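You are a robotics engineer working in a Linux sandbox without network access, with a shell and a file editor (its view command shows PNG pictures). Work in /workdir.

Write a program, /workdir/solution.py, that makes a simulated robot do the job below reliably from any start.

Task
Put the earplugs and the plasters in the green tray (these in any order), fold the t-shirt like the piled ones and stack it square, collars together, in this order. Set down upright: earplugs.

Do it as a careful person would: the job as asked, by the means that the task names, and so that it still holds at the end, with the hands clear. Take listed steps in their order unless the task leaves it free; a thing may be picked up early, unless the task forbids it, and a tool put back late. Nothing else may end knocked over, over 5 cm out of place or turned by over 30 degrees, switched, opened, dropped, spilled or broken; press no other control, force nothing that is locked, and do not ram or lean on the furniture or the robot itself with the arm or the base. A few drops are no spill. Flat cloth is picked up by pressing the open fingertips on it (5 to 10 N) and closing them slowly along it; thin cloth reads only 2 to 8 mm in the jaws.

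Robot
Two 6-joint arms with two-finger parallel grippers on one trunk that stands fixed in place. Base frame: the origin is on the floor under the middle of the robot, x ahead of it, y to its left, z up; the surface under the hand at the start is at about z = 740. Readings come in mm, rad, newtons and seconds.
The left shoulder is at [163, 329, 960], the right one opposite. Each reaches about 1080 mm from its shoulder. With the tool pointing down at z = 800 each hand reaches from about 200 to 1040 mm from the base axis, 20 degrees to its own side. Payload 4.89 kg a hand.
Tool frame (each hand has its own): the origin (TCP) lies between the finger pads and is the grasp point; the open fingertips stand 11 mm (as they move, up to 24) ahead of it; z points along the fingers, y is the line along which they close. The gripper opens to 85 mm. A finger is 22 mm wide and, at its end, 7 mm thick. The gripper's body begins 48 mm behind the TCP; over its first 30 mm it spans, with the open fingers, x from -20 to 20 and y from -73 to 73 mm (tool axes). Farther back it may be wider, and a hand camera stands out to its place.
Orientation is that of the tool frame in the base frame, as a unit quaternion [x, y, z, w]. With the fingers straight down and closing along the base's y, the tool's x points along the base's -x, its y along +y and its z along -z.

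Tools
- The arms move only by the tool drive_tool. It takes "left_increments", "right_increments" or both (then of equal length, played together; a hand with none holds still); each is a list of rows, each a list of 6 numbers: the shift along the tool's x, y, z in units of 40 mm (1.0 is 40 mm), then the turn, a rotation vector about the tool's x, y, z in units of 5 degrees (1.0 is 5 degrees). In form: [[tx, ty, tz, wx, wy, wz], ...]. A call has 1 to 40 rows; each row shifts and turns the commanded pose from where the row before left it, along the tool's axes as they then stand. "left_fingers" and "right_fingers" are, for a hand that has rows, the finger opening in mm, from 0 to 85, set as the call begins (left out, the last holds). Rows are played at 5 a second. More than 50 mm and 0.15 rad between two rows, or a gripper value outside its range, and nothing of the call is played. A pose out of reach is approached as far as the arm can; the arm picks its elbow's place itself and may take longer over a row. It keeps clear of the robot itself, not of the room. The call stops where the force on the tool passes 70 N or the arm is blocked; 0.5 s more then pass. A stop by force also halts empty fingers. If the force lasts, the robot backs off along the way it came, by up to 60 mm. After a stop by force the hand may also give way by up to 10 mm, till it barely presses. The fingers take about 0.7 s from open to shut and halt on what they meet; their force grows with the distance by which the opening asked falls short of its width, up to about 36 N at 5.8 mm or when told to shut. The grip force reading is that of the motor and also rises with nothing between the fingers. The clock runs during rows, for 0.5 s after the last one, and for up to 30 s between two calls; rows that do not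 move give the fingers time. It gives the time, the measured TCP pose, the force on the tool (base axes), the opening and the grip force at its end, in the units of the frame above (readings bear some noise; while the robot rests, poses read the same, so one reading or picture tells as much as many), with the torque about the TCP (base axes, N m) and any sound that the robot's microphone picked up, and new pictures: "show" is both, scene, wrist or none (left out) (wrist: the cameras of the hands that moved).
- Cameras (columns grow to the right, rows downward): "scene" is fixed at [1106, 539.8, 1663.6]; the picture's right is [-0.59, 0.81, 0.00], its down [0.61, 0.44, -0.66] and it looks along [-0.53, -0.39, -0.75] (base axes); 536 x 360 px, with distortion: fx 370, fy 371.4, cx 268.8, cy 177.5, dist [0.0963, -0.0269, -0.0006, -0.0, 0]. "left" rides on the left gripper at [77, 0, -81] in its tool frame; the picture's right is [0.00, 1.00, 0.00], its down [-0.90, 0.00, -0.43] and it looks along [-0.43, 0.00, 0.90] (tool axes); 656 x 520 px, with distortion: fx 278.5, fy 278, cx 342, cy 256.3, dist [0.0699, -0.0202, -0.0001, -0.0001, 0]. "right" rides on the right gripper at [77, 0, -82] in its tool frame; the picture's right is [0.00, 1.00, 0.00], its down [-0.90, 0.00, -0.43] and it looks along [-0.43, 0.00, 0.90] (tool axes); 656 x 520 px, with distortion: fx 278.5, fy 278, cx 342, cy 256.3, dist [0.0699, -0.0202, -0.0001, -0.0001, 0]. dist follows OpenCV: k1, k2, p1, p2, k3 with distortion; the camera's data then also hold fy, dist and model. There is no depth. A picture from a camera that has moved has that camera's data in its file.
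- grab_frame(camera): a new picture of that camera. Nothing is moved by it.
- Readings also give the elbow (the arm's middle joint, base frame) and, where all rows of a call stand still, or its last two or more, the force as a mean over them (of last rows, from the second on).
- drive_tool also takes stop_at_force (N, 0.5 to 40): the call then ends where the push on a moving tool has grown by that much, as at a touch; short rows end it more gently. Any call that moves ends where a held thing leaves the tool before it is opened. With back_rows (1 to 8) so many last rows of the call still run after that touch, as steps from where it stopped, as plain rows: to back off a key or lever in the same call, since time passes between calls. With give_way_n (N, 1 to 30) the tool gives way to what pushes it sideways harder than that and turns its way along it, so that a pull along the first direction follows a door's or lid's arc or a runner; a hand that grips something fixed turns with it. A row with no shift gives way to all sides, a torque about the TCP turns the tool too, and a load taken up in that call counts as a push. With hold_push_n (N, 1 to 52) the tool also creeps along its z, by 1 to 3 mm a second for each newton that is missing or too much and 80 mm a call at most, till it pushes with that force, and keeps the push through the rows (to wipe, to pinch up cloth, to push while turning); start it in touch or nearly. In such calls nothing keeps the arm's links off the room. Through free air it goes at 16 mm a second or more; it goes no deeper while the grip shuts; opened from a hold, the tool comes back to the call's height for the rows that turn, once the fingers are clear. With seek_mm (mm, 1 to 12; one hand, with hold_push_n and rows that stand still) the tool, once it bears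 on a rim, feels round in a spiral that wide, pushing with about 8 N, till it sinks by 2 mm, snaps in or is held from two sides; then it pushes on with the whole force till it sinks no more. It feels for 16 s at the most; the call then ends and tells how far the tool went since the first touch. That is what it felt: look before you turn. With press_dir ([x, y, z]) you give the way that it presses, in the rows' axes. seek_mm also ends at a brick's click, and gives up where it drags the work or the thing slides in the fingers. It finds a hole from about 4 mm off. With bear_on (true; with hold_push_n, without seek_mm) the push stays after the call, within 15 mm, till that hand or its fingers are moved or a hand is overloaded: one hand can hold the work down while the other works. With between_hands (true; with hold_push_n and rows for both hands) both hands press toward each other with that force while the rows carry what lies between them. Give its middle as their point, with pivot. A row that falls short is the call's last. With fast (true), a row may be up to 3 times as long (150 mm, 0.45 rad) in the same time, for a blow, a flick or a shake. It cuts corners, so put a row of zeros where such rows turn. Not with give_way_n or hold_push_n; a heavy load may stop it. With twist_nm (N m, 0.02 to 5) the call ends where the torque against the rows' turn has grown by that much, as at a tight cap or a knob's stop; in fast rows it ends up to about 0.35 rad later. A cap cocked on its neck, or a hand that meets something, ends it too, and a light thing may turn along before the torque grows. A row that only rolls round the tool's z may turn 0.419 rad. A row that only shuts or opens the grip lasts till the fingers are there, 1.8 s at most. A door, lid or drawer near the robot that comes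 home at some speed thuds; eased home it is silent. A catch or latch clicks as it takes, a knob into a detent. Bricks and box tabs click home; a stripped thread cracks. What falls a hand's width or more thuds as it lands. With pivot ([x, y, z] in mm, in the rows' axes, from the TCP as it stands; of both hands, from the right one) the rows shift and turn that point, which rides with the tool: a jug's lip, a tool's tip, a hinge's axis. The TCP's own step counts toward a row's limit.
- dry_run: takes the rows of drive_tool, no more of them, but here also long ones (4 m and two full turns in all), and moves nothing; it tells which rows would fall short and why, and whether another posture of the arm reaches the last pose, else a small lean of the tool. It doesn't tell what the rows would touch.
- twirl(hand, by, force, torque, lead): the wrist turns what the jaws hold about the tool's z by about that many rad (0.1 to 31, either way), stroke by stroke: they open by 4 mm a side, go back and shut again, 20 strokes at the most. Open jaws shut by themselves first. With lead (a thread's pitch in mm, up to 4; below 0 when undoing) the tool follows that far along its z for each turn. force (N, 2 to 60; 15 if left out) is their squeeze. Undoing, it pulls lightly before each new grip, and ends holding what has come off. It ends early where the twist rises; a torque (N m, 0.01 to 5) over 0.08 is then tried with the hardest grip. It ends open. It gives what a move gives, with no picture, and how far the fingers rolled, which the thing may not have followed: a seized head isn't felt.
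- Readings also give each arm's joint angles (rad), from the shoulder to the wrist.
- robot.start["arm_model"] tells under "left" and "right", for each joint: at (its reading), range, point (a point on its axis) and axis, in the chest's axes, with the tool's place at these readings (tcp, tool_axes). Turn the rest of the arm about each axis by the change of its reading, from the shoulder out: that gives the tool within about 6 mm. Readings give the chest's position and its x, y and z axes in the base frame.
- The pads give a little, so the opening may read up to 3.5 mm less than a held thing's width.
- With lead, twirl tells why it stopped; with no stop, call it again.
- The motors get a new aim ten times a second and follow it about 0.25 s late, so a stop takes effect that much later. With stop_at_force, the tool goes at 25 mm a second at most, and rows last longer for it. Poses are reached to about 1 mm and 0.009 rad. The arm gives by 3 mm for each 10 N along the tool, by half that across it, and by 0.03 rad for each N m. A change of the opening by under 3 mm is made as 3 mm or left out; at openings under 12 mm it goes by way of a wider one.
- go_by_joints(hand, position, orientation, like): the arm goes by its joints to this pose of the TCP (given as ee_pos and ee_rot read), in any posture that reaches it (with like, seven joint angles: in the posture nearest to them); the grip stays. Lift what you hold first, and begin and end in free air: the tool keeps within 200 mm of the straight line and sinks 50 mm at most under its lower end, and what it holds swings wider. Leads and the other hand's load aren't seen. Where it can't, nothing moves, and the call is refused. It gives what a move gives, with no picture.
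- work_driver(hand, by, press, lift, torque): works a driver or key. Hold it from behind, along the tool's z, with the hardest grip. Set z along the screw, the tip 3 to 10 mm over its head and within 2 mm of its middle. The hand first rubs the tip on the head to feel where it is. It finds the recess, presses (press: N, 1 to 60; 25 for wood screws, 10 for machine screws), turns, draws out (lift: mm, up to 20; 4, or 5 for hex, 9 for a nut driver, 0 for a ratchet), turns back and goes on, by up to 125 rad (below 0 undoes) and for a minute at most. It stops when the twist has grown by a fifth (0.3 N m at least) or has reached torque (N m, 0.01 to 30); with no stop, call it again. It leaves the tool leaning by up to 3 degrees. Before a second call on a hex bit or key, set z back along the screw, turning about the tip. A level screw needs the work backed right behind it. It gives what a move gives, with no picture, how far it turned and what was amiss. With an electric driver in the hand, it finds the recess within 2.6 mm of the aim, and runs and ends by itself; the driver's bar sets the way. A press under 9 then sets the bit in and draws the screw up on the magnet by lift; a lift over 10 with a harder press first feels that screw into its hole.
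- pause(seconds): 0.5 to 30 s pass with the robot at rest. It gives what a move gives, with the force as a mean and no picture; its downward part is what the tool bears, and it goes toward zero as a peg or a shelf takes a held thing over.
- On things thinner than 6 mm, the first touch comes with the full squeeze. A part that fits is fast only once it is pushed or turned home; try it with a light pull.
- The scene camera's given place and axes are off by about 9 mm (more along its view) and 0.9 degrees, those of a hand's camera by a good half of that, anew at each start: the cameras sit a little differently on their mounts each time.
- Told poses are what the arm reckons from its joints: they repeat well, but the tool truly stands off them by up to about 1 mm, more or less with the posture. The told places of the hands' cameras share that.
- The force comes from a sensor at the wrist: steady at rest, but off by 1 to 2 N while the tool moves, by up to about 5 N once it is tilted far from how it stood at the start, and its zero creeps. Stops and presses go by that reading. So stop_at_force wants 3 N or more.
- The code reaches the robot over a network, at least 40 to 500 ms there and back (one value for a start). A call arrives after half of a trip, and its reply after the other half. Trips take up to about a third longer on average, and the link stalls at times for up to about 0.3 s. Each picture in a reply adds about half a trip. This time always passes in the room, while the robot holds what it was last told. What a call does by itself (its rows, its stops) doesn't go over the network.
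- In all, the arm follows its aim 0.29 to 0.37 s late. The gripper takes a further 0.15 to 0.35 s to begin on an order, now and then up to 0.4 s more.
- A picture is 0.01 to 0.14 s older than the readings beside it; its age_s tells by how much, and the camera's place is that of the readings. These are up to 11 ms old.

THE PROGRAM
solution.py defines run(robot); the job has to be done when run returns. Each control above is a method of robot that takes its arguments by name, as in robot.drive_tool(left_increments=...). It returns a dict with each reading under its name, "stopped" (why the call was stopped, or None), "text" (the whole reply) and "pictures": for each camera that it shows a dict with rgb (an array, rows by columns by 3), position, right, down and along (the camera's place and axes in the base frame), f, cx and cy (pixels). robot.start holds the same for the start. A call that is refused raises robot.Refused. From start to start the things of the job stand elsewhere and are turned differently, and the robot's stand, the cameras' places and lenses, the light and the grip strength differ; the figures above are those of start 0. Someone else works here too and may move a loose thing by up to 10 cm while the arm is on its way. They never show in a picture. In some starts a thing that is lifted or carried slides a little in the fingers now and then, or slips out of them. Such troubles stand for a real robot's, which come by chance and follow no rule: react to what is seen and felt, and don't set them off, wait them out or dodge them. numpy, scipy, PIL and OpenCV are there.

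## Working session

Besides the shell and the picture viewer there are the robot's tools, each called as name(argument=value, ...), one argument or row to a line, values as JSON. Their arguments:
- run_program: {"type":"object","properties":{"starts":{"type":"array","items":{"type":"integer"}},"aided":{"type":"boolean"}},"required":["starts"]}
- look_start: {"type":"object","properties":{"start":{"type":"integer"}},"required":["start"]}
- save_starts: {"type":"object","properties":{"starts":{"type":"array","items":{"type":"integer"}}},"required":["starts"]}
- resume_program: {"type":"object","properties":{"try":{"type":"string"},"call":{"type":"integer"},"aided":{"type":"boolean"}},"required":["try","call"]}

Start 0 reads:
time_s: 0.0
left_ee_pos: [397.0, 599.4, 1004.5]
left_ee_rot: [0.0, 1.0, -0.001, -0.001]
left_wrist_force: [0.0, 0.0, 0.0]
left_ft_torque: [0.0, 0.0, 0.0]
left_grip_width: 85.2
left_grasp_force: 0.0
left_joint angles: [-0.848, -0.272, 0.0, 2.161, 1.885, 1.571, -0.846]
left_elbow: [-10.2, 329.9, 1368.9]
right_ee_pos: [623.0, -374.0, 1004.2]
right_ee_rot: [0.0, 1.0, 0.0, 0.0]
right_wrist_force: [0.0, 0.0, 0.0]
right_ft_torque: [0.0, 0.0, 0.0]
right_grip_width: 85.2
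right_grasp_force: 0.1
right_joint angles: [-0.159, 0.187, 0.0, 1.724, 1.913, 1.569, -0.159]
right_elbow: [138.9, -426.0, 1377.9]
chest position: [0.1, 0.2, 960.0]
chest axes: [[1.0, 0.0, 0.0], [0.0, 1.0, 0.0], [0.0, 0.0, 1.0]]
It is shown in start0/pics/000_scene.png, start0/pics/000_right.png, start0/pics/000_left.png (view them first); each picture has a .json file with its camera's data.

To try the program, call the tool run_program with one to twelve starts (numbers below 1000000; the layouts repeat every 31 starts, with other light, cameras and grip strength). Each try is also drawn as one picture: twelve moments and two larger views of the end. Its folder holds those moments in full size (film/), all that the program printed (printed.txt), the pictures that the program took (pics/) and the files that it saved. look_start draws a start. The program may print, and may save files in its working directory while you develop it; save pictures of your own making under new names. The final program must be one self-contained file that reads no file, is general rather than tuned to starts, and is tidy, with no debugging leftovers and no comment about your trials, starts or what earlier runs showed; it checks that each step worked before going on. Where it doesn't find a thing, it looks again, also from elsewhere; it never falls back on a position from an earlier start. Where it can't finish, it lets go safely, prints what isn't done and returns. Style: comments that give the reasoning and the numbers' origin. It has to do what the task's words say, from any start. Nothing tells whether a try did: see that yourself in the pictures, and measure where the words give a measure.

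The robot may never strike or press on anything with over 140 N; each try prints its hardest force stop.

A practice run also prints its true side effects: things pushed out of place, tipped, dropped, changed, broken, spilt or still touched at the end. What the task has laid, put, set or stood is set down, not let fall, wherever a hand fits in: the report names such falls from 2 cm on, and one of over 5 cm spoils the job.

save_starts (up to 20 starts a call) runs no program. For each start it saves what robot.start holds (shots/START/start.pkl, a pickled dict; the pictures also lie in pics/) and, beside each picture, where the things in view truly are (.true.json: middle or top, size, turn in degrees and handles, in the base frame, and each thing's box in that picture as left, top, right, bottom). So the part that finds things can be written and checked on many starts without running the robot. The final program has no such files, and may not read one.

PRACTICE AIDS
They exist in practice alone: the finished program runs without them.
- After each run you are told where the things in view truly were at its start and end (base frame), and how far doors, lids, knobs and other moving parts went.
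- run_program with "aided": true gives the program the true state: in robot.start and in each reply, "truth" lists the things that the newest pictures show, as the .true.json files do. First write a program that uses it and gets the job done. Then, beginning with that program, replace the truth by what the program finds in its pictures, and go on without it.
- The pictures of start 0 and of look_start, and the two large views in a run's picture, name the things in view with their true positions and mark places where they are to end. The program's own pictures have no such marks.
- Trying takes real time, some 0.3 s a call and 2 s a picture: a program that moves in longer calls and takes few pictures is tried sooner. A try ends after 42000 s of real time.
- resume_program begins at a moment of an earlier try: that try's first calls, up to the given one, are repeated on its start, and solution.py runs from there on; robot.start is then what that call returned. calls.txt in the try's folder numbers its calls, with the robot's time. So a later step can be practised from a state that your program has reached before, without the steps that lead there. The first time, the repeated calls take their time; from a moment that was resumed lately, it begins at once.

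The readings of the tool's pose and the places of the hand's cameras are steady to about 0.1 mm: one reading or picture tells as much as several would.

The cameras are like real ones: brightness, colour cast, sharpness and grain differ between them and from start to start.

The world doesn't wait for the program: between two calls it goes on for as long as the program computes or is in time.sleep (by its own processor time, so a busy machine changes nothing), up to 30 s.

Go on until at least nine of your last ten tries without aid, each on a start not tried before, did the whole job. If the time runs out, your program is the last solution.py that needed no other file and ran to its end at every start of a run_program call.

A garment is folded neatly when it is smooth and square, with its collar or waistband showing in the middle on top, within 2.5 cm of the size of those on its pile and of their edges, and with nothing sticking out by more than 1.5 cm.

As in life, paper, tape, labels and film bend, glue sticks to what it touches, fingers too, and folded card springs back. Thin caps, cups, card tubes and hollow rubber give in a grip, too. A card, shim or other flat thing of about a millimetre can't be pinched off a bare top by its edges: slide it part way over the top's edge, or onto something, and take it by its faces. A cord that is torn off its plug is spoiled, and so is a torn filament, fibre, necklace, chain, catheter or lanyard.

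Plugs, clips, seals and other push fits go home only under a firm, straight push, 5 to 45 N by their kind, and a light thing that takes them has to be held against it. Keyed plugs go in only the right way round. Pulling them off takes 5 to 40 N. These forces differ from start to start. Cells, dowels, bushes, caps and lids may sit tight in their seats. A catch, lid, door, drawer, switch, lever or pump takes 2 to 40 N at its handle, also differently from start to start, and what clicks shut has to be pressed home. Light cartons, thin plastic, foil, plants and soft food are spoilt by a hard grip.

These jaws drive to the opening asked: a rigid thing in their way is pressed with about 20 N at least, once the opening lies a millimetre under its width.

```bash
cd /workdir; ls -laR . | head -50; cat start0/pics/*.json; nproc; free -g; python3 -V; pip list 2>/dev/null
```

```text
.:
total 16
drwxr-xr-x  4 agent agent 4096 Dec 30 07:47 .
drwxr-xr-x 22 root  root  4096 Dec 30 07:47 ..
drwxr-xr-x  2 agent agent 4096 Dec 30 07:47 pics
drwxr-xr-x  3 agent agent 4096 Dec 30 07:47 start0

./pics:
total 8
drwxr-xr-x 2 agent agent 4096 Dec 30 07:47 .
drwxr-xr-x 4 agent agent 4096 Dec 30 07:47 ..

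./start0:
total 12
drwxr-xr-x 3 agent agent 4096 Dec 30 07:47 .
drwxr-xr-x 4 agent agent 4096 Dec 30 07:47 ..
drwxr-xr-x 2 agent agent 4096 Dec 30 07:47 pics

./start0/pics:
total 1148
drwxr-xr-x 2 agent agent   4096 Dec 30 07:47 .
drwxr-xr-x 3 agent agent   4096 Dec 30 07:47 ..
-rw-r--r-- 1 agent agent    275 Jan  1  1970 000_left.json
-rw-r--r-- 1 agent agent 365894 Jan  1  1970 000_left.png
-rw-r--r-- 1 agent agent    274 Jan  1  1970 000_right.json
-rw-r--r-- 1 agent agent 475921 Jan  1  1970 000_right.png
-rw-r--r-- 1 agent agent    272 Jan  1  1970 000_scene.json
-rw-r--r-- 1 agent agent 305897 Jan  1  1970 000_scene.png
{"position": [321.0, 599.7, 1086.7], "right": [-0.0006, 1.0, -0.0024], "down": [0.9041, 0.0015, 0.4273], "along": [0.4273, -0.0018, -0.9041], "f": 278.5, "cx": 342.0, "cy": 256.3, "fy": 278.0, "dist": [0.0699, -0.0202, -0.0001, -0.0001, 0], "model": "radial", "age_s": 0.024}{"position": [546.0, -374.7, 1086.0], "right": [0.0006, 1.0, 0.0011], "down": [0.9029, -0.0011, 0.4299], "along": [0.4299, 0.0008, -0.9029], "f": 278.5, "cx": 342.0, "cy": 256.3, "fy": 278.0, "dist": [0.0699, -0.0202, -0.0001, -0.0001, 0], "model": "radial", "age_s": 0.022}{"position": [1106.0, 539.8, 1663.6], "right": [-0.5901, 0.8073, 0.0], "down": [0.6071, 0.4438, -0.6592], "along": [-0.5322, -0.389, -0.752], "f": 370.0, "cx": 268.8, "cy": 177.5, "fy": 371.4, "dist": [0.0963, -0.0269, -0.0006, -0.0, 0], "model": "radial", "age_s": 0.055}2
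               total        used        free      shared  buff/cache   available
Mem:               3           0           3           0           0           3
Swap:              0           0           0
Python 3.13.15
```

View /workdir/start0/pics/000_scene.png

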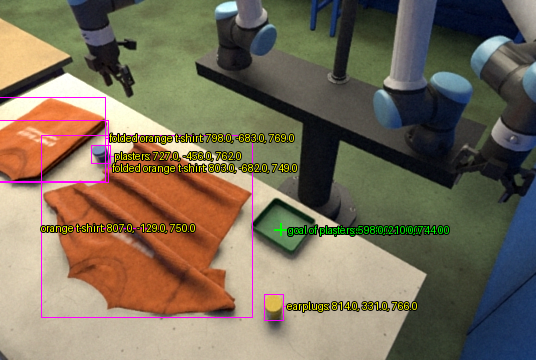

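View /workdir/start0/pics/000_right.png

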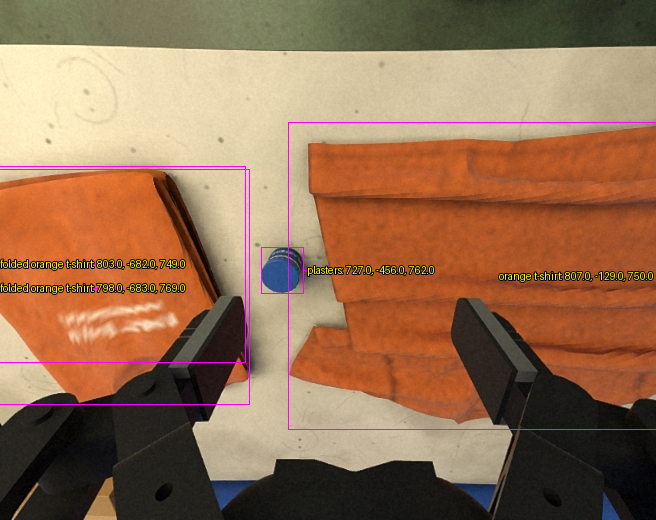

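View /workdir/start0/pics/000_left.png

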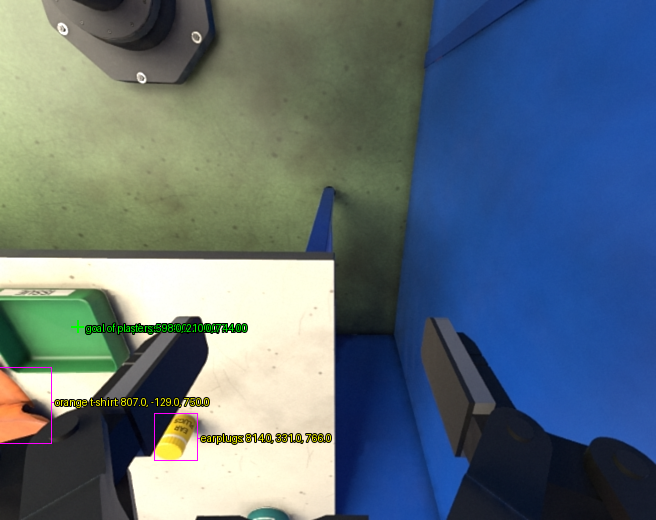

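save_starts(
  starts=[0,1,2,3,4,5,6,7,8,9,10,11,12,13,14,15],
)

```text
shots/0: start.pkl, pics/000_scene.true.json, pics/000_right.true.json, pics/000_left.true.json
shots/1: start.pkl, pics/000_scene.true.json, pics/000_right.true.json, pics/000_left.true.json
shots/2: start.pkl, pics/000_scene.true.json, pics/000_right.true.json, pics/000_left.true.json
shots/3: start.pkl, pics/000_scene.true.json, pics/000_right.true.json, pics/000_left.true.json
shots/4: start.pkl, pics/000_scene.true.json, pics/000_right.true.json, pics/000_left.true.json
shots/5: start.pkl, pics/000_scene.true.json, pics/000_right.true.json, pics/000_left.true.json
shots/6: start.pkl, pics/000_scene.true.json, pics/000_right.true.json, pics/000_left.true.json
shots/7: start.pkl, pics/000_scene.true.json, pics/000_right.true.json, pics/000_left.true.json
shots/8: start.pkl, pics/000_scene.true.json, pics/000_right.true.json, pics/000_left.true.json
shots/9: start.pkl, pics/000_scene.true.json, pics/000_right.true.json, pics/000_left.true.json
shots/10: start.pkl, pics/000_scene.true.json, pics/000_right.true.json, pics/000_left.true.json
shots/11: start.pkl, pics/000_scene.true.json, pics/000_right.true.json, pics/000_left.true.json
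shots/12: start.pkl, pics/000_scene.true.json, pics/000_right.true.json, pics/000_left.true.json
shots/13: start.pkl, pics/000_scene.true.json, pics/000_right.true.json, pics/000_left.true.json
shots/14: start.pkl, pics/000_scene.true.json, pics/000_right.true.json, pics/000_left.true.json
shots/15: start.pkl, pics/000_scene.true.json, pics/000_right.true.json, pics/000_left.true.json
```

```bash
cd /workdir; ls shots/0 shots/0/pics; cat shots/0/pics/*.true.json; python3 -c "
import pickle,numpy as np
d=pickle.load(open('shots/0/start.pkl','rb'))
for k,v in d.items():
    if k=='pictures':
        for c,p in v.items(): print(c,{a:(b.shape if hasattr(b,'shape') else b) for a,b in p.items()})
    else: print(k,repr(v))
import scipy,cv2,PIL;print(np.__version__,scipy.__version__,cv2.__version__,PIL.__version__)
"; python3 -c "import matplotlib" ; python3 -c "import skimage"; python3 -c "import mujoco"; which gcc g++
```

```text
shots/0:
pics
start.pkl

shots/0/pics:
000_left.json
000_left.png
000_left.true.json
000_right.json
000_right.png
000_right.true.json
000_scene.json
000_scene.png
000_scene.true.json
{"time_s": 0.0, "things": [{"name": "earplugs", "centre": [814.0, 331.0, 766.0], "size": [44.0, 44.0, 52.0], "yaw": -122.0, "tilt": 0, "foot_top_z": [740.0, 792.0], "box": [154, 413, 197, 460]}, {"name": "green tray", "top": [598.0, 210.0, 744.0], "size": [142.0, 122.0], "yaw": -90.0}, {"name": "plasters", "centre": [727.0, -456.0, 762.0], "size": [48.0, 48.0, 44.0], "yaw": -109.0, "tilt": 0, "foot_top_z": [740.0, 784.0]}, {"name": "orange t-shirt", "centre": [807.0, -129.0, 750.0], "corners": [[937.0, -467.0, 745.0], [876.0, 246.0, 742.0], [550.0, 56.0, 742.0], [574.0, -417.0, 750.0]], "top_z": 785.0, "own_corners": [[550.0, 56.0, 742.0], [574.0, -417.0, 750.0], [947.0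, -443.0, 743.0], [871.0, 239.0, 766.0]], "lies_open": 0.7, "neck": [1035.0, -86.0, 742.0], "box": [-3, 367, 51, 443]}, {"name": "folded orange t-shirt", "centre": [798.0, -683.0, 769.0], "size": [286.0, 372.0, 20.0], "yaw": -80.0, "tilt": 0, "foot_top_z": [760.0, 779.0]}, {"name": "folded orange t-shirt", "centre": [803.0, -682.0, 749.0], "size": [286.0, 372.0, 20.0], "yaw": -82.0, "tilt": 0, "foot_top_z": [736.0, 762.0]}]}{"time_s": 0.0, "things": [{"name": "earplugs", "centre": [814.0, 331.0, 766.0], "size": [44.0, 44.0, 52.0], "yaw": -122.0, "tilt": 0, "foot_top_z": [740.0, 792.0]}, {"name": "green tray", "top": [598.0, 210.0, 744.0], "size": [142.0, 122.0], "yaw": -90.0}, {"name": "plasters", "centre": [727.0, -456.0, 762.0], "size": [48.0, 48.0, 44.0], "yaw": -109.0, "tilt": 0, "foot_top_z": [740.0, 784.0], "box": [261, 247, 303, 293]}, {"name": "orange t-shirt", "centre": [807.0, -129.0, 750.0], "corners": [[937.0, -467.0, 745.0], [876.0, 246.0, 742.0], [550.0, 56.0, 742.0], [574.0, -417.0, 750.0]], "top_z": 785.0, "own_corners": [[550.0, 56.0, 742.0], [574.0, -417.0, 750.0], [947.0, -443.0, 743.0], [871.0, 239.0, 766.0]], "lies_open": 0.7, "neck": [1035.0, -86.0, 742.0], "box": [288, 122, 687, 429]}, {"name": "folded orange t-shirt", "centre": [798.0, -683.0, 769.0], "size": [286.0, 372.0, 20.0], "yaw": -80.0, "tilt": 0, "foot_top_z": [760.0, 779.0], "box": [-3, 169, 249, 404]}, {"name": "folded orange t-shirt", "centre": [803.0, -682.0, 749.0], "size": [286.0, 372.0, 20.0], "yaw": -82.0, "tilt": 0, "foot_top_z": [736.0, 762.0], "box": [-3, 166, 245, 362]}]}{"time_s": 0.0, "things": [{"name": "earplugs", "centre": [814.0, 331.0, 766.0], "size": [44.0, 44.0, 52.0], "yaw": -122.0, "tilt": 0, "foot_top_z": [740.0, 792.0], "box": [264, 294, 283, 320]}, {"name": "green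 tray", "top": [598.0, 210.0, 744.0], "size": [142.0, 122.0], "yaw": -90.0}, {"name": "plasters", "centre": [727.0, -456.0, 762.0], "size": [48.0, 48.0, 44.0], "yaw": -109.0, "tilt": 0, "foot_top_z": [740.0, 784.0], "box": [91, 145, 110, 163]}, {"name": "orange t-shirt", "centre": [807.0, -129.0, 750.0], "corners": [[937.0, -467.0, 745.0], [876.0, 246.0, 742.0], [550.0, 56.0, 742.0], [574.0, -417.0, 750.0]], "top_z": 785.0, "own_corners": [[550.0, 56.0, 742.0], [574.0, -417.0, 750.0], [947.0, -443.0, 743.0], [871.0, 239.0, 766.0]], "lies_open": 0.7, "neck": [1035.0, -86.0, 742.0], "box": [41, 135, 252, 317]}, {"name": "folded orange t-shirt", "centre": [798.0, -683.0, 769.0], "size": [286.0, 372.0, 20.0], "yaw": -80.0, "tilt": 0, "foot_top_z": [760.0, 779.0], "box": [-12, 97, 105, 181]}, {"name": "folded orange t-shirt", "centre": [803.0, -682.0, 749.0], "size": [286.0, 372.0, 20.0], "yaw": -82.0, "tilt": 0, "foot_top_z": [736.0, 762.0], "box": [-12, 120, 108, 182]}]}stopped None
text 'time_s: 0.0\nleft_ee_pos: [397.0, 599.4, 1004.5]\nleft_ee_rot: [0.0, 1.0, -0.001, -0.001]\nleft_wrist_force: [0.0, 0.0, 0.0]\nleft_ft_torque: [0.0, 0.0, 0.0]\nleft_grip_width: 85.2\nleft_grasp_force: 0.0\nleft_joint angles: [-0.848, -0.272, 0.0, 2.161, 1.885, 1.571, -0.846]\nleft_elbow: [-10.2, 329.9, 1368.9]\nright_ee_pos: [623.0, -374.0, 1004.2]\nright_ee_rot: [0.0, 1.0, 0.0, 0.0]\nright_wrist_force: [0.0, 0.0, 0.0]\nright_ft_torque: [0.0, 0.0, 0.0]\nright_grip_width: 85.2\nright_grasp_force: 0.1\nright_joint angles: [-0.159, 0.187, 0.0, 1.724, 1.913, 1.569, -0.159]\nright_elbow: [138.9, -426.0, 1377.9]\nchest position: [0.1, 0.2, 960.0]\nchest axes: [[1.0, 0.0, 0.0], [0.0, 1.0, 0.0], [0.0, 0.0, 1.0]]'
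time_s 0.0
left_ee_pos [397.0, 599.4, 1004.5]
left_ee_rot [0.0, 1.0, -0.001, -0.001]
left_wrist_force [0.0, 0.0, 0.0]
left_ft_torque [0.0, 0.0, 0.0]
left_grip_width 85.2
left_grasp_force 0.0
left_joint angles [-0.848, -0.272, 0.0, 2.161, 1.885, 1.571, -0.846]
left_elbow [-10.2, 329.9, 1368.9]
right_ee_pos [623.0, -374.0, 1004.2]
right_ee_rot [0.0, 1.0, 0.0, 0.0]
right_wrist_force [0.0, 0.0, 0.0]
right_ft_torque [0.0, 0.0, 0.0]
right_grip_width 85.2
right_grasp_force 0.1
right_joint angles [-0.159, 0.187, 0.0, 1.724, 1.913, 1.569, -0.159]
right_elbow [138.9, -426.0, 1377.9]
chest position [0.1, 0.2, 960.0]
chest axes [[1.0, 0.0, 0.0], [0.0, 1.0, 0.0], [0.0, 0.0, 1.0]]
scene {'position': (3,), 'right': (3,), 'down': (3,), 'along': (3,), 'f': 370.0, 'cx': 268.8, 'cy': 177.5, 'fy': 371.4, 'dist': (5,), 'model': 'radial', 'age_s': 0.055, 'rgb': (360, 536, 3)}
right {'position': (3,), 'right': (3,), 'down': (3,), 'along': (3,), 'f': 278.5, 'cx': 342.0, 'cy': 256.3, 'fy': 278.0, 'dist': (5,), 'model': 'radial', 'age_s': 0.022, 'rgb': (520, 656, 3)}
left {'position': (3,), 'right': (3,), 'down': (3,), 'along': (3,), 'f': 278.5, 'cx': 342.0, 'cy': 256.3, 'fy': 278.0, 'dist': (5,), 'model': 'radial', 'age_s': 0.024, 'rgb': (520, 656, 3)}
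arm_model {'left': {'at': [-0.84753, -0.27157, 0.0, 2.16019, 1.88513, 1.57115, -0.84683], 'range': [[-2.96706, 2.96706], [-1.65806, 1.95477], [0.0, 0.0], [0.03491, 2.86234], [-1.15192, 4.76475], [-2.96706, 2.96706], [-3.05433, 3.05433]], 'point': [[60.0, 420.0, 0.0], [163.5, 328.7, 0.0], [163.5, 328.7, 0.0], [-10.2, 329.9, 409.4], [236.2, 609.1, 286.9], [331.5, 525.0, 286.9], [397.4, 599.8, 186.6]], 'axis': [[0.0, 0.0, -1.0], [-0.7497, 0.6618, 0.0], [0.0, 0.0, 0.0], [-0.7497, 0.6618, 0.0], [0.7497, -0.6618, 0.0], [0.6618, 0.7497, -0.0034], [0.0025, 0.0024, 1.0]], 'slides': [False, False, False, False, False, False, False], 'tcp': [397.0, 599.4, 44.5], 'tool_axes': [[-1.0, -0.0008, 0.0025], [-0.0008, 1.0, -0.0024], [-0.0025, -0.0024, -1.0]]}, 'right': {'at': [-0.15848, 0.18745, 0.0, 1.72473, 1.91253, 1.56992, -0.15795], 'range': [[-2.96706, 2.96706], [-1.65806, 1.95477], [0.0, 0.0], [0.03491, 2.86234], [-1.15192, 4.76475], [-2.96706, 2.96706], [-3.05433, 3.05433]], 'point': [[60.0, -420.0, 0.0], [81.8, -283.7, 0.0], [81.8, -283.7, 0.0], [139.3, -425.6, 417.5], [504.1, -483.9, 286.3], [524.1, -358.5, 286.3], [622.9, -374.2, 186.3]], 'axis': [[0.0, 0.0, 1.0], [0.1578, 0.9875, 0.0], [0.0, 0.0, 0.0], [0.1578, 0.9875, 0.0], [-0.1578, -0.9875, 0.0], [-0.9875, 0.1578, -0.0003], [0.0004, 0.0008, -1.0]], 'slides': [False, False, False, False, False, False, False], 'tcp': [623.0, -374.1, 44.3], 'tool_axes': [[-1.0, 0.0005, -0.0004], [0.0005, 1.0, 0.0008], [0.0004, 0.0008, -1.0]]}}
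2.3.5 1.16.1 4.12.0 12.3.0Traceback (most recent call last):
  File "<string>", line 1, in <module>
    import matplotlib
ModuleNotFoundError: No module named 'matplotlib'
Traceback (most recent call last):
  File "<string>", line 1, in <module>
    import skimage
ModuleNotFoundError: No module named 'skimage'
which: no gcc in (/usr/local/sbin:/usr/local/bin:/usr/sbin:/usr/bin:/sbin:/bin)
which: no g++ in (/usr/local/sbin:/usr/local/bin:/usr/sbin:/usr/bin:/sbin:/bin)
```

save_starts(
  starts=[16,17,18,19,20,21,22,23,24,25,26,27,28,29,30],
)

```text
shots/16: start.pkl, pics/000_scene.true.json, pics/000_right.true.json, pics/000_left.true.json
shots/17: start.pkl, pics/000_scene.true.json, pics/000_right.true.json, pics/000_left.true.json
shots/18: start.pkl, pics/000_scene.true.json, pics/000_right.true.json, pics/000_left.true.json
shots/19: start.pkl, pics/000_scene.true.json, pics/000_right.true.json, pics/000_left.true.json
shots/20: start.pkl, pics/000_scene.true.json, pics/000_right.true.json, pics/000_left.true.json
shots/21: start.pkl, pics/000_scene.true.json, pics/000_right.true.json, pics/000_left.true.json
shots/22: start.pkl, pics/000_scene.true.json, pics/000_right.true.json, pics/000_left.true.json
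shots/23: start.pkl, pics/000_scene.true.json, pics/000_right.true.json, pics/000_left.true.json
shots/24: start.pkl, pics/000_scene.true.json, pics/000_right.true.json, pics/000_left.true.json
shots/25: start.pkl, pics/000_scene.true.json, pics/000_right.true.json, pics/000_left.true.json
shots/26: start.pkl, pics/000_scene.true.json, pics/000_right.true.json, pics/000_left.true.json
shots/27: start.pkl, pics/000_scene.true.json, pics/000_right.true.json, pics/000_left.true.json
shots/28: start.pkl, pics/000_scene.true.json, pics/000_right.true.json, pics/000_left.true.json
shots/29: start.pkl, pics/000_scene.true.json, pics/000_right.true.json, pics/000_left.true.json
shots/30: start.pkl, pics/000_scene.true.json, pics/000_right.true.json, pics/000_left.true.json
```

```bash
cd /workdir; mkdir -p dev v; cat > dev/sheet.py <<'E'
import pickle,numpy as np,cv2,sys,json
def load(s): return pickle.load(open(f'/workdir/shots/{s}/start.pkl','rb'))
for k in range(3):
    ims=[]
    for s in range(k*12,k*12+12):
        if s<31:
            im=load(s)['pictures']['scene']['rgb'][:,:,::-1].copy()
            cv2.putText(im,str(s),(5,20),0,.7,(255,255,255),2)
        else: im=np.zeros_like(ims[0])
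        ims.append(im)
    cv2.imwrite(f'v/sheet{k}.png',np.vstack([np.hstack(ims[i*3:i*3+3]) for i in range(4)]))
for s in range(31):
    d=load(s);t=json.load(open(f'shots/{s}/pics/000_scene.true.json'))['things']
    print(s,d['left_ee_pos'],d['right_ee_pos'],d['chest position'],d['pictures']['scene']['position'])
    for x in t:
        x=dict(x);x.pop('box',0);x.pop('corners',0);x.pop('tilt',0)
        print('   ',' '.join(f'{v}' if k=='name' else f'{k}={v}' for k,v in x.items()).replace('.0',''))
E
python3 dev/sheet.py | head -120
```

```text
0 [397.0, 599.4, 1004.5] [623.0, -374.0, 1004.2] [0.1, 0.2, 960.0] [1106.   539.8 1663.6]
    earplugs centre=[814, 331, 766] size=[44, 44, 52] yaw=-122 foot_top_z=[740, 792]
    green tray top=[598, 210, 744] size=[142, 122] yaw=-90
    plasters centre=[727, -456, 762] size=[48, 48, 44] yaw=-109 foot_top_z=[740, 784]
    orange t-shirt centre=[807, -129, 750] top_z=785 own_corners=[[550, 56, 742], [574, -417, 750], [947, -443, 743], [871, 239, 766]] lies_open=0.7 neck=[1035, -86, 742]
    folded orange t-shirt centre=[798, -683, 769] size=[286, 372, 20] yaw=-80 foot_top_z=[760, 779]
    folded orange t-shirt centre=[803, -682, 749] size=[286, 372, 20] yaw=-82 foot_top_z=[736, 762]
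1 [574.7, 263.9, 995.4] [520.3, -208.0, 1072.0] [0.1, 0.0, 960.0] [ 859.9 -650.3 1401.6]
    earplugs centre=[705, 324, 766] size=[44, 44, 52] yaw=-100 foot_top_z=[740, 792]
    green tray top=[548, 310, 744] size=[142, 122] yaw=-90
    plasters centre=[674, -347, 762] size=[48, 48, 44] yaw=-101 foot_top_z=[740, 784]
    orange t-shirt centre=[757, -29, 750] top_z=785 own_corners=[[500, 156, 742], [524, -318, 750], [897, -343, 743], [821, 338, 766]] lies_open=0.7 neck=[985, 14, 742]
    green tray centre=[548, 310, 755] size=[150, 130, 30] yaw=-90 foot_top_z=[740, 770]
2 [633.8, 269.8, 1050.6] [564.2, -233.2, 995.4] [0.0, 0.0, 960.0] [1016.6 -370.2 1601.8]
    earplugs centre=[642, 412, 766] size=[44, 44, 52] yaw=82 foot_top_z=[740, 792]
    green tray top=[498, 310, 744] size=[142, 122] yaw=-90
    plasters centre=[718, -364, 762] size=[48, 48, 44] yaw=-105 foot_top_z=[740, 784]
    orange t-shirt centre=[707, -29, 750] top_z=785 own_corners=[[450, 156, 742], [474, -318, 750], [847, -343, 743], [771, 338, 766]] lies_open=0.7 neck=[935, 14, 742]
    green tray centre=[498, 310, 755] size=[150, 130, 30] yaw=-90 foot_top_z=[740, 770]
    folded orange t-shirt centre=[621, -567, 769] size=[286, 372, 20] yaw=-93 foot_top_z=[760, 779]
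    folded orange t-shirt centre=[626, -580, 749] size=[286, 372, 20] yaw=-96 foot_top_z=[736, 762]
3 [672.9, 387.0, 1030.5] [542.3, -142.4, 1057.3] [0.0, 0.0, 960.1] [1070.2 -784.6 1693. ]
    earplugs centre=[790, 375, 766] size=[44, 44, 52] yaw=-117 foot_top_z=[740, 792]
    green tray top=[598, 360, 744] size=[142, 122] yaw=-90
    plasters centre=[736, -309, 762] size=[48, 48, 44] yaw=-104 foot_top_z=[740, 784]
    orange t-shirt centre=[807, 21, 750] top_z=785 own_corners=[[550, 206, 742], [574, -268, 750], [947, -293, 743], [871, 388, 766]] lies_open=0.7 neck=[1035, 64, 742]
    green tray centre=[598, 360, 755] size=[150, 130, 30] yaw=-90 foot_top_z=[740, 770]
4 [648.4, 401.3, 984.0] [598.5, -142.9, 1059.4] [0.0, -0.1, 960.0] [ 967.4  936.2 1680.2]
    earplugs centre=[723, 398, 766] size=[44, 44, 52] yaw=-102 foot_top_z=[740, 792]
    green tray top=[548, 410, 744] size=[142, 122] yaw=-90
    plasters centre=[672, -244, 762] size=[48, 48, 44] yaw=-67 foot_top_z=[740, 784]
    orange t-shirt centre=[757, 71, 750] top_z=785 own_corners=[[500, 256, 742], [524, -218, 750], [897, -243, 743], [821, 438, 766]] lies_open=0.7 neck=[985, 114, 742]
    green tray centre=[548, 410, 755] size=[150, 130, 30] yaw=-90 foot_top_z=[740, 770]
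5 [668.1, 327.3, 1078.7] [614.7, -197.8, 989.7] [0.1, -0.1, 960.0] [ 886.4 -629.  1497.9]
    earplugs centre=[698, 370, 766] size=[44, 44, 52] yaw=35 foot_top_z=[740, 792]
    green tray top=[548, 260, 744] size=[142, 122] yaw=-90
    plasters centre=[684, -399, 762] size=[48, 48, 44] yaw=-60 foot_top_z=[740, 784]
    orange t-shirt centre=[757, -79, 750] top_z=785 own_corners=[[500, 106, 742], [524, -368, 750], [897, -393, 743], [821, 288, 766]] lies_open=0.7 neck=[985, -36, 742]
    green tray centre=[548, 260, 755] size=[150, 130, 30] yaw=-90 foot_top_z=[740, 770]
6 [616.5, 381.3, 1043.3] [543.8, -137.5, 1029.3] [0.0, 0.2, 960.1] [ 898.2  722.1 1414.2]
    earplugs centre=[691, 436, 766] size=[44, 44, 52] yaw=-1 foot_top_z=[740, 792]
    green tray top=[548, 360, 744] size=[142, 122] yaw=-90
    plasters centre=[738, -271, 762] size=[48, 48, 44] yaw=-86 foot_top_z=[740, 784]
    orange t-shirt centre=[757, 21, 750] top_z=785 own_corners=[[500, 206, 742], [524, -268, 750], [897, -293, 743], [821, 388, 766]] lies_open=0.7 neck=[985, 64, 742]
    green tray centre=[548, 360, 755] size=[150, 130, 30] yaw=-90 foot_top_z=[740, 770]
7 [530.9, 276.5, 1054.6] [546.3, -125.8, 1008.6] [-0.1, 0.3, 960.1] [1080.8  356.4 1616.6]
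    earplugs centre=[744, 378, 766] size=[44, 44, 52] yaw=-67 foot_top_z=[740, 792]
    green tray top=[598, 360, 744] size=[142, 122] yaw=-90
    plasters centre=[802, -314, 762] size=[48, 48, 44] yaw=-93 foot_top_z=[740, 784]
    orange t-shirt centre=[807, 21, 750] top_z=785 own_corners=[[550, 206, 742], [574, -268, 750], [947, -293, 743], [871, 388, 766]] lies_open=0.7 neck=[1035, 64, 742]
    green tray centre=[598, 360, 755] size=[150, 130, 30] yaw=-90 foot_top_z=[740, 770]
8 [591.3, 308.6, 987.9] [550.1, -108.8, 1005.9] [-0.0, -0.1, 960.0] [1036.9  578.9 1493.6]
    earplugs centre=[752, 412, 766] size=[44, 44, 52] yaw=-79 foot_top_z=[740, 792]
    green tray top=[598, 360, 744] size=[142, 122] yaw=-90
    plasters centre=[792, -304, 762] size=[48, 48, 44] yaw=-92 foot_top_z=[740, 784]
    orange t-shirt centre=[807, 21, 750] top_z=785 own_corners=[[550, 206, 742], [574, -268, 750], [947, -293, 743], [871, 388, 766]] lies_open=0.7 neck=[1035, 64, 742]
    green tray centre=[598, 360, 755] size=[150, 130, 30] yaw=-90 foot_top_z=[740, 770]
9 [546.0, 127.0, 1053.8] [575.5, -280.7, 1021.6] [-0.0, -0.1, 960.0] [ 845.4  620.2 1362.2]
    earplugs centre=[746, 254, 766] size=[44, 44, 52] yaw=-167 foot_top_z=[740, 792]
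    green tray top=[598, 210, 744] size=[142, 122] yaw=-90
    plasters centre=[733, -465, 762] size=[48, 48, 44] yaw=-51 foot_top_z=[740, 784]
    orange t-shirt centre=[807, -129, 750] top_z=785 own_corners=[[550, 56, 742], [574, -418, 750], [947, -443, 743], [871, 238, 766]] lies_open=0.7 neck=[1035, -86, 742]
    green tray centre=[598, 210, 755] size=[150, 130, 30] yaw=-90 foot_top_z=[740, 770]
10 [644.5, 382.8, 1034.4] [667.9, -162.8, 1018.2] [-0.1, -0.0, 960.0] [1024.3 -273.1 1562.8]
    earplugs centre=[664, 325, 766] size=[44, 44, 52] yaw=-75 foot_top_z=[740, 792]
    green tray top=[548, 360, 744] size=[142, 122] yaw=-90
    plasters centre=[690, -291, 762] size=[48, 48, 44] yaw=-85 foot_top_z=[740, 784]
    orange t-shirt centre=[757, 21, 750] top_z=785 own_corners=[[500, 206, 742], [524, -268, 750], [897, -293, 743], [821, 388, 766]] lies_open=0.7 neck=[985, 64, 742]
    green tray centre=[548, 360, 755] size=[150, 130, 30] yaw=-90 foot_top_z=[740, 770]
11 [522.9, 201.9, 1076.9] [651.1, -324.8, 1085.4] [0.0, -0.2, 960.0] [ 959.5 -643.2 1529.9]
    earplugs centre=[737, 175, 766] size=[44, 44, 52] yaw=-109 foot_top_z=[740, 792]
    green tray top=[598, 210, 744] size=[142, 122] yaw=-90
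    plasters centre=[768, -452, 762] size=[48, 48, 44] yaw=-70 foot_top_z=[740, 784]
    orange t-shirt centre=[807, -129, 750] top_z=785 own_corners=[[550, 56, 742], [574, -418, 750], [947, -443, 743], [871, 238, 766]] lies_open=0.7 neck=[1035, -86, 742]
    green tray centre=[598, 210, 755] size=[150, 130, 30] yaw=-90 foot_top_z=[740, 770]
12 [542.5, 295.0, 1076.8] [570.5, -170.4, 1030.4] [0.0, 0.3, 960.0] [1074.8  455.3 1566. ]
    earplugs centre=[718, 377, 766] size=[44, 44, 52] yaw=103 foot_top_z=[740, 792]
    green tray top=[598, 260, 744] size=[142, 122] yaw=-90
    plasters centre=[791, -412, 762] size=[48, 48, 44] yaw=-85 foot_top_z=[740, 784]
    orange t-shirt centre=[807, -79, 750] top_z=785 own_corners=[[550, 106, 742], [574, -368, 750], [947, -393, 743], [871, 288, 766]] lies_open=0.7 neck=[1035, -36, 742]
    green tray centre=[598, 260, 755] size=[150, 130, 30] yaw=-90 foot_top_z=[740, 770]
13 [638.5, 262.2, 1081.2] [658.4, -265.9, 1088.0] [0.1, -0.1, 960.1] [1113.2 -649.  1875.3]
    earplugs centre=[752, 236, 766] size=[44, 44, 52] yaw=102 foot_top_z=[740, 792]
    green tray top=[598, 210, 744] size=[142, 122] yaw=-90
    plasters centre=[718, -451, 762] size=[48, 48, 44] yaw=-99 foot_top_z=[740, 784]
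    orange t-shirt centre=[807, -129, 750] top_z=785 own_corners=[[550, 56, 742], [574, -418, 750], [947, -443, 743], [871, 238, 766]] lies_open=0.7 neck=[1035, -86, 742]
    green tray centre=[598, 210, 755] size=[150, 130, 30] yaw=-90 foot_top_z=[740, 770]
14 [377.8, 667.9, 1055.5] [542.0, -142.0, 1040.9] [0.1, 0.1, 959.9] [ 770.6 -641.1 1433.5]
    earplugs centre=[802, 471, 766] size=[44, 44, 52] yaw=61 foot_top_z=[740, 792]
    green tray top=[548, 360, 744] size=[142, 122] yaw=-90
    plasters centre=[724, -276, 762] size=[48, 48, 44] yaw=-97 foot_top_z=[740, 784]
    orange t-shirt centre=[757, 21, 750] top_z=785 own_corners=[[500, 206, 742], [524, -268, 750], [897, -293, 743], [821, 388, 766]] lies_open=0.7 neck=[985, 64, 742]
15 [634.0, 287.3, 1022.5] [638.2, -206.0, 1057.1] [-0.1, -0.0, 960.0] [1025.6  417.9 1560.6]
    earplugs centre=[673, 254, 766] size=[44, 44, 52] yaw=-111 foot_top_z=[740, 792]
    green tray top=[548, 310, 744] size=[142, 122] yaw=-90
    plasters centre=[748, -329, 762] size=[48, 48, 44] yaw=-114 foot_top_z=[740, 784]
    orange t-shirt centre=[757, -29, 750] top_z=785 own_corners=[[500, 156, 742], [524, -318, 750], [897, -343, 743], [821, 338, 766]] lies_open=0.7 neck=[985, 14, 742]
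    green tray centre=[548, 310, 755] size=[150, 130, 30] yaw=-90 foot_top_z=[740, 770]
16 [680.0, 239.3, 1002.3] [615.7, -392.4, 981.9] [0.0, 0.0, 960.1] [1037.9 -123.1 1614.9]
    earplugs centre=[730, 231, 766] size=[44, 44, 52] yaw=-102 foot_top_z=[740, 792]
    green tray top=[548, 210, 744] size=[142, 122] yaw=-90
    plasters centre=[651, -438, 762] size=[48, 48, 44] yaw=-94 foot_top_z=[740, 784]
    orange t-shirt centre=[757, -129, 750] top_z=785 own_corners=[[500, 56, 742], [524, -417, 750], [897, -443, 743], [821, 239, 766]] lies_open=0.7 neck=[985, -86, 742]
    green tray centre=[548, 210, 755] size=[150, 130, 30] yaw=-90 foot_top_z=[740, 770]
    folded orange t-shirt centre=[717, -645, 769] size=[286, 372, 20] yaw=-96 foot_top_z=[760, 779]
    folded orange t-shirt centre=[721, -658, 749] size=[286, 372, 20] yaw=-98 foot_top_z=[736, 762]
17 [619.6, 379.8, 1085.2] [552.3, -100.1, 998.6] [0.0, -0.2, 959.9] [ 813.5 -368.2 1643.3]
    earplugs centre=[760, 483, 766] size=[44, 44, 52] yaw=-32 foot_top_z=[740, 792]
    green tray top=[548, 410, 744] size=[142, 122] yaw=-90
    plasters centre=[726, -245, 762] size=[48, 48, 44] yaw=-84 foot_top_z=[740, 784]
    orange t-shirt centre=[757, 71, 750] top_z=785 own_corners=[[500, 256, 742], [524, -218, 750], [897, -243, 743], [821, 438, 766]] lies_open=0.7 neck=[985, 114, 742]
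    green tray centre=[548, 410, 755] size=[150, 130, 30] yaw=-90 foot_top_z=[740, 770]
18 [556.3, 371.4, 988.3] [592.4, -128.1, 1046.6] [0.2, -0.1, 960.2] [ 418.5 -663.4 1352. ]
    earplugs centre=[676, 514, 766] size=[44, 44, 52] yaw=172 foot_top_z=[740, 792]
    green tray top=[548, 410, 744] size=[142, 122] yaw=-90
    plasters centre=[680, -244, 762] size=[48, 48, 44] yaw=-90 foot_top_z=[740, 784]
    orange t-shirt centre=[757, 71, 750] top_z=785 own_corners=[[500, 256, 742], [524, -218, 750], [897, -243, 743], [821, 438, 766]] lies_open=0.7 neck=[985, 114, 742]
    green tray centre=[548, 410, 755] size=[150, 130, 30] yaw=-90 foot_top_z=[740, 770]
19 [528.8, 186.0, 1032.4] [530.4, -275.6, 980.5] [0.0, -0.2, 960.0] [1022.7 -308.1 1643.7]
    earplugs centre=[747, 315, 766] size=[44, 44, 52] yaw=-104 foot_top_z=[740, 792]Exception ignored on flushing sys.stdout:
BrokenPipeError: [Errno 32] Broken pipe
```

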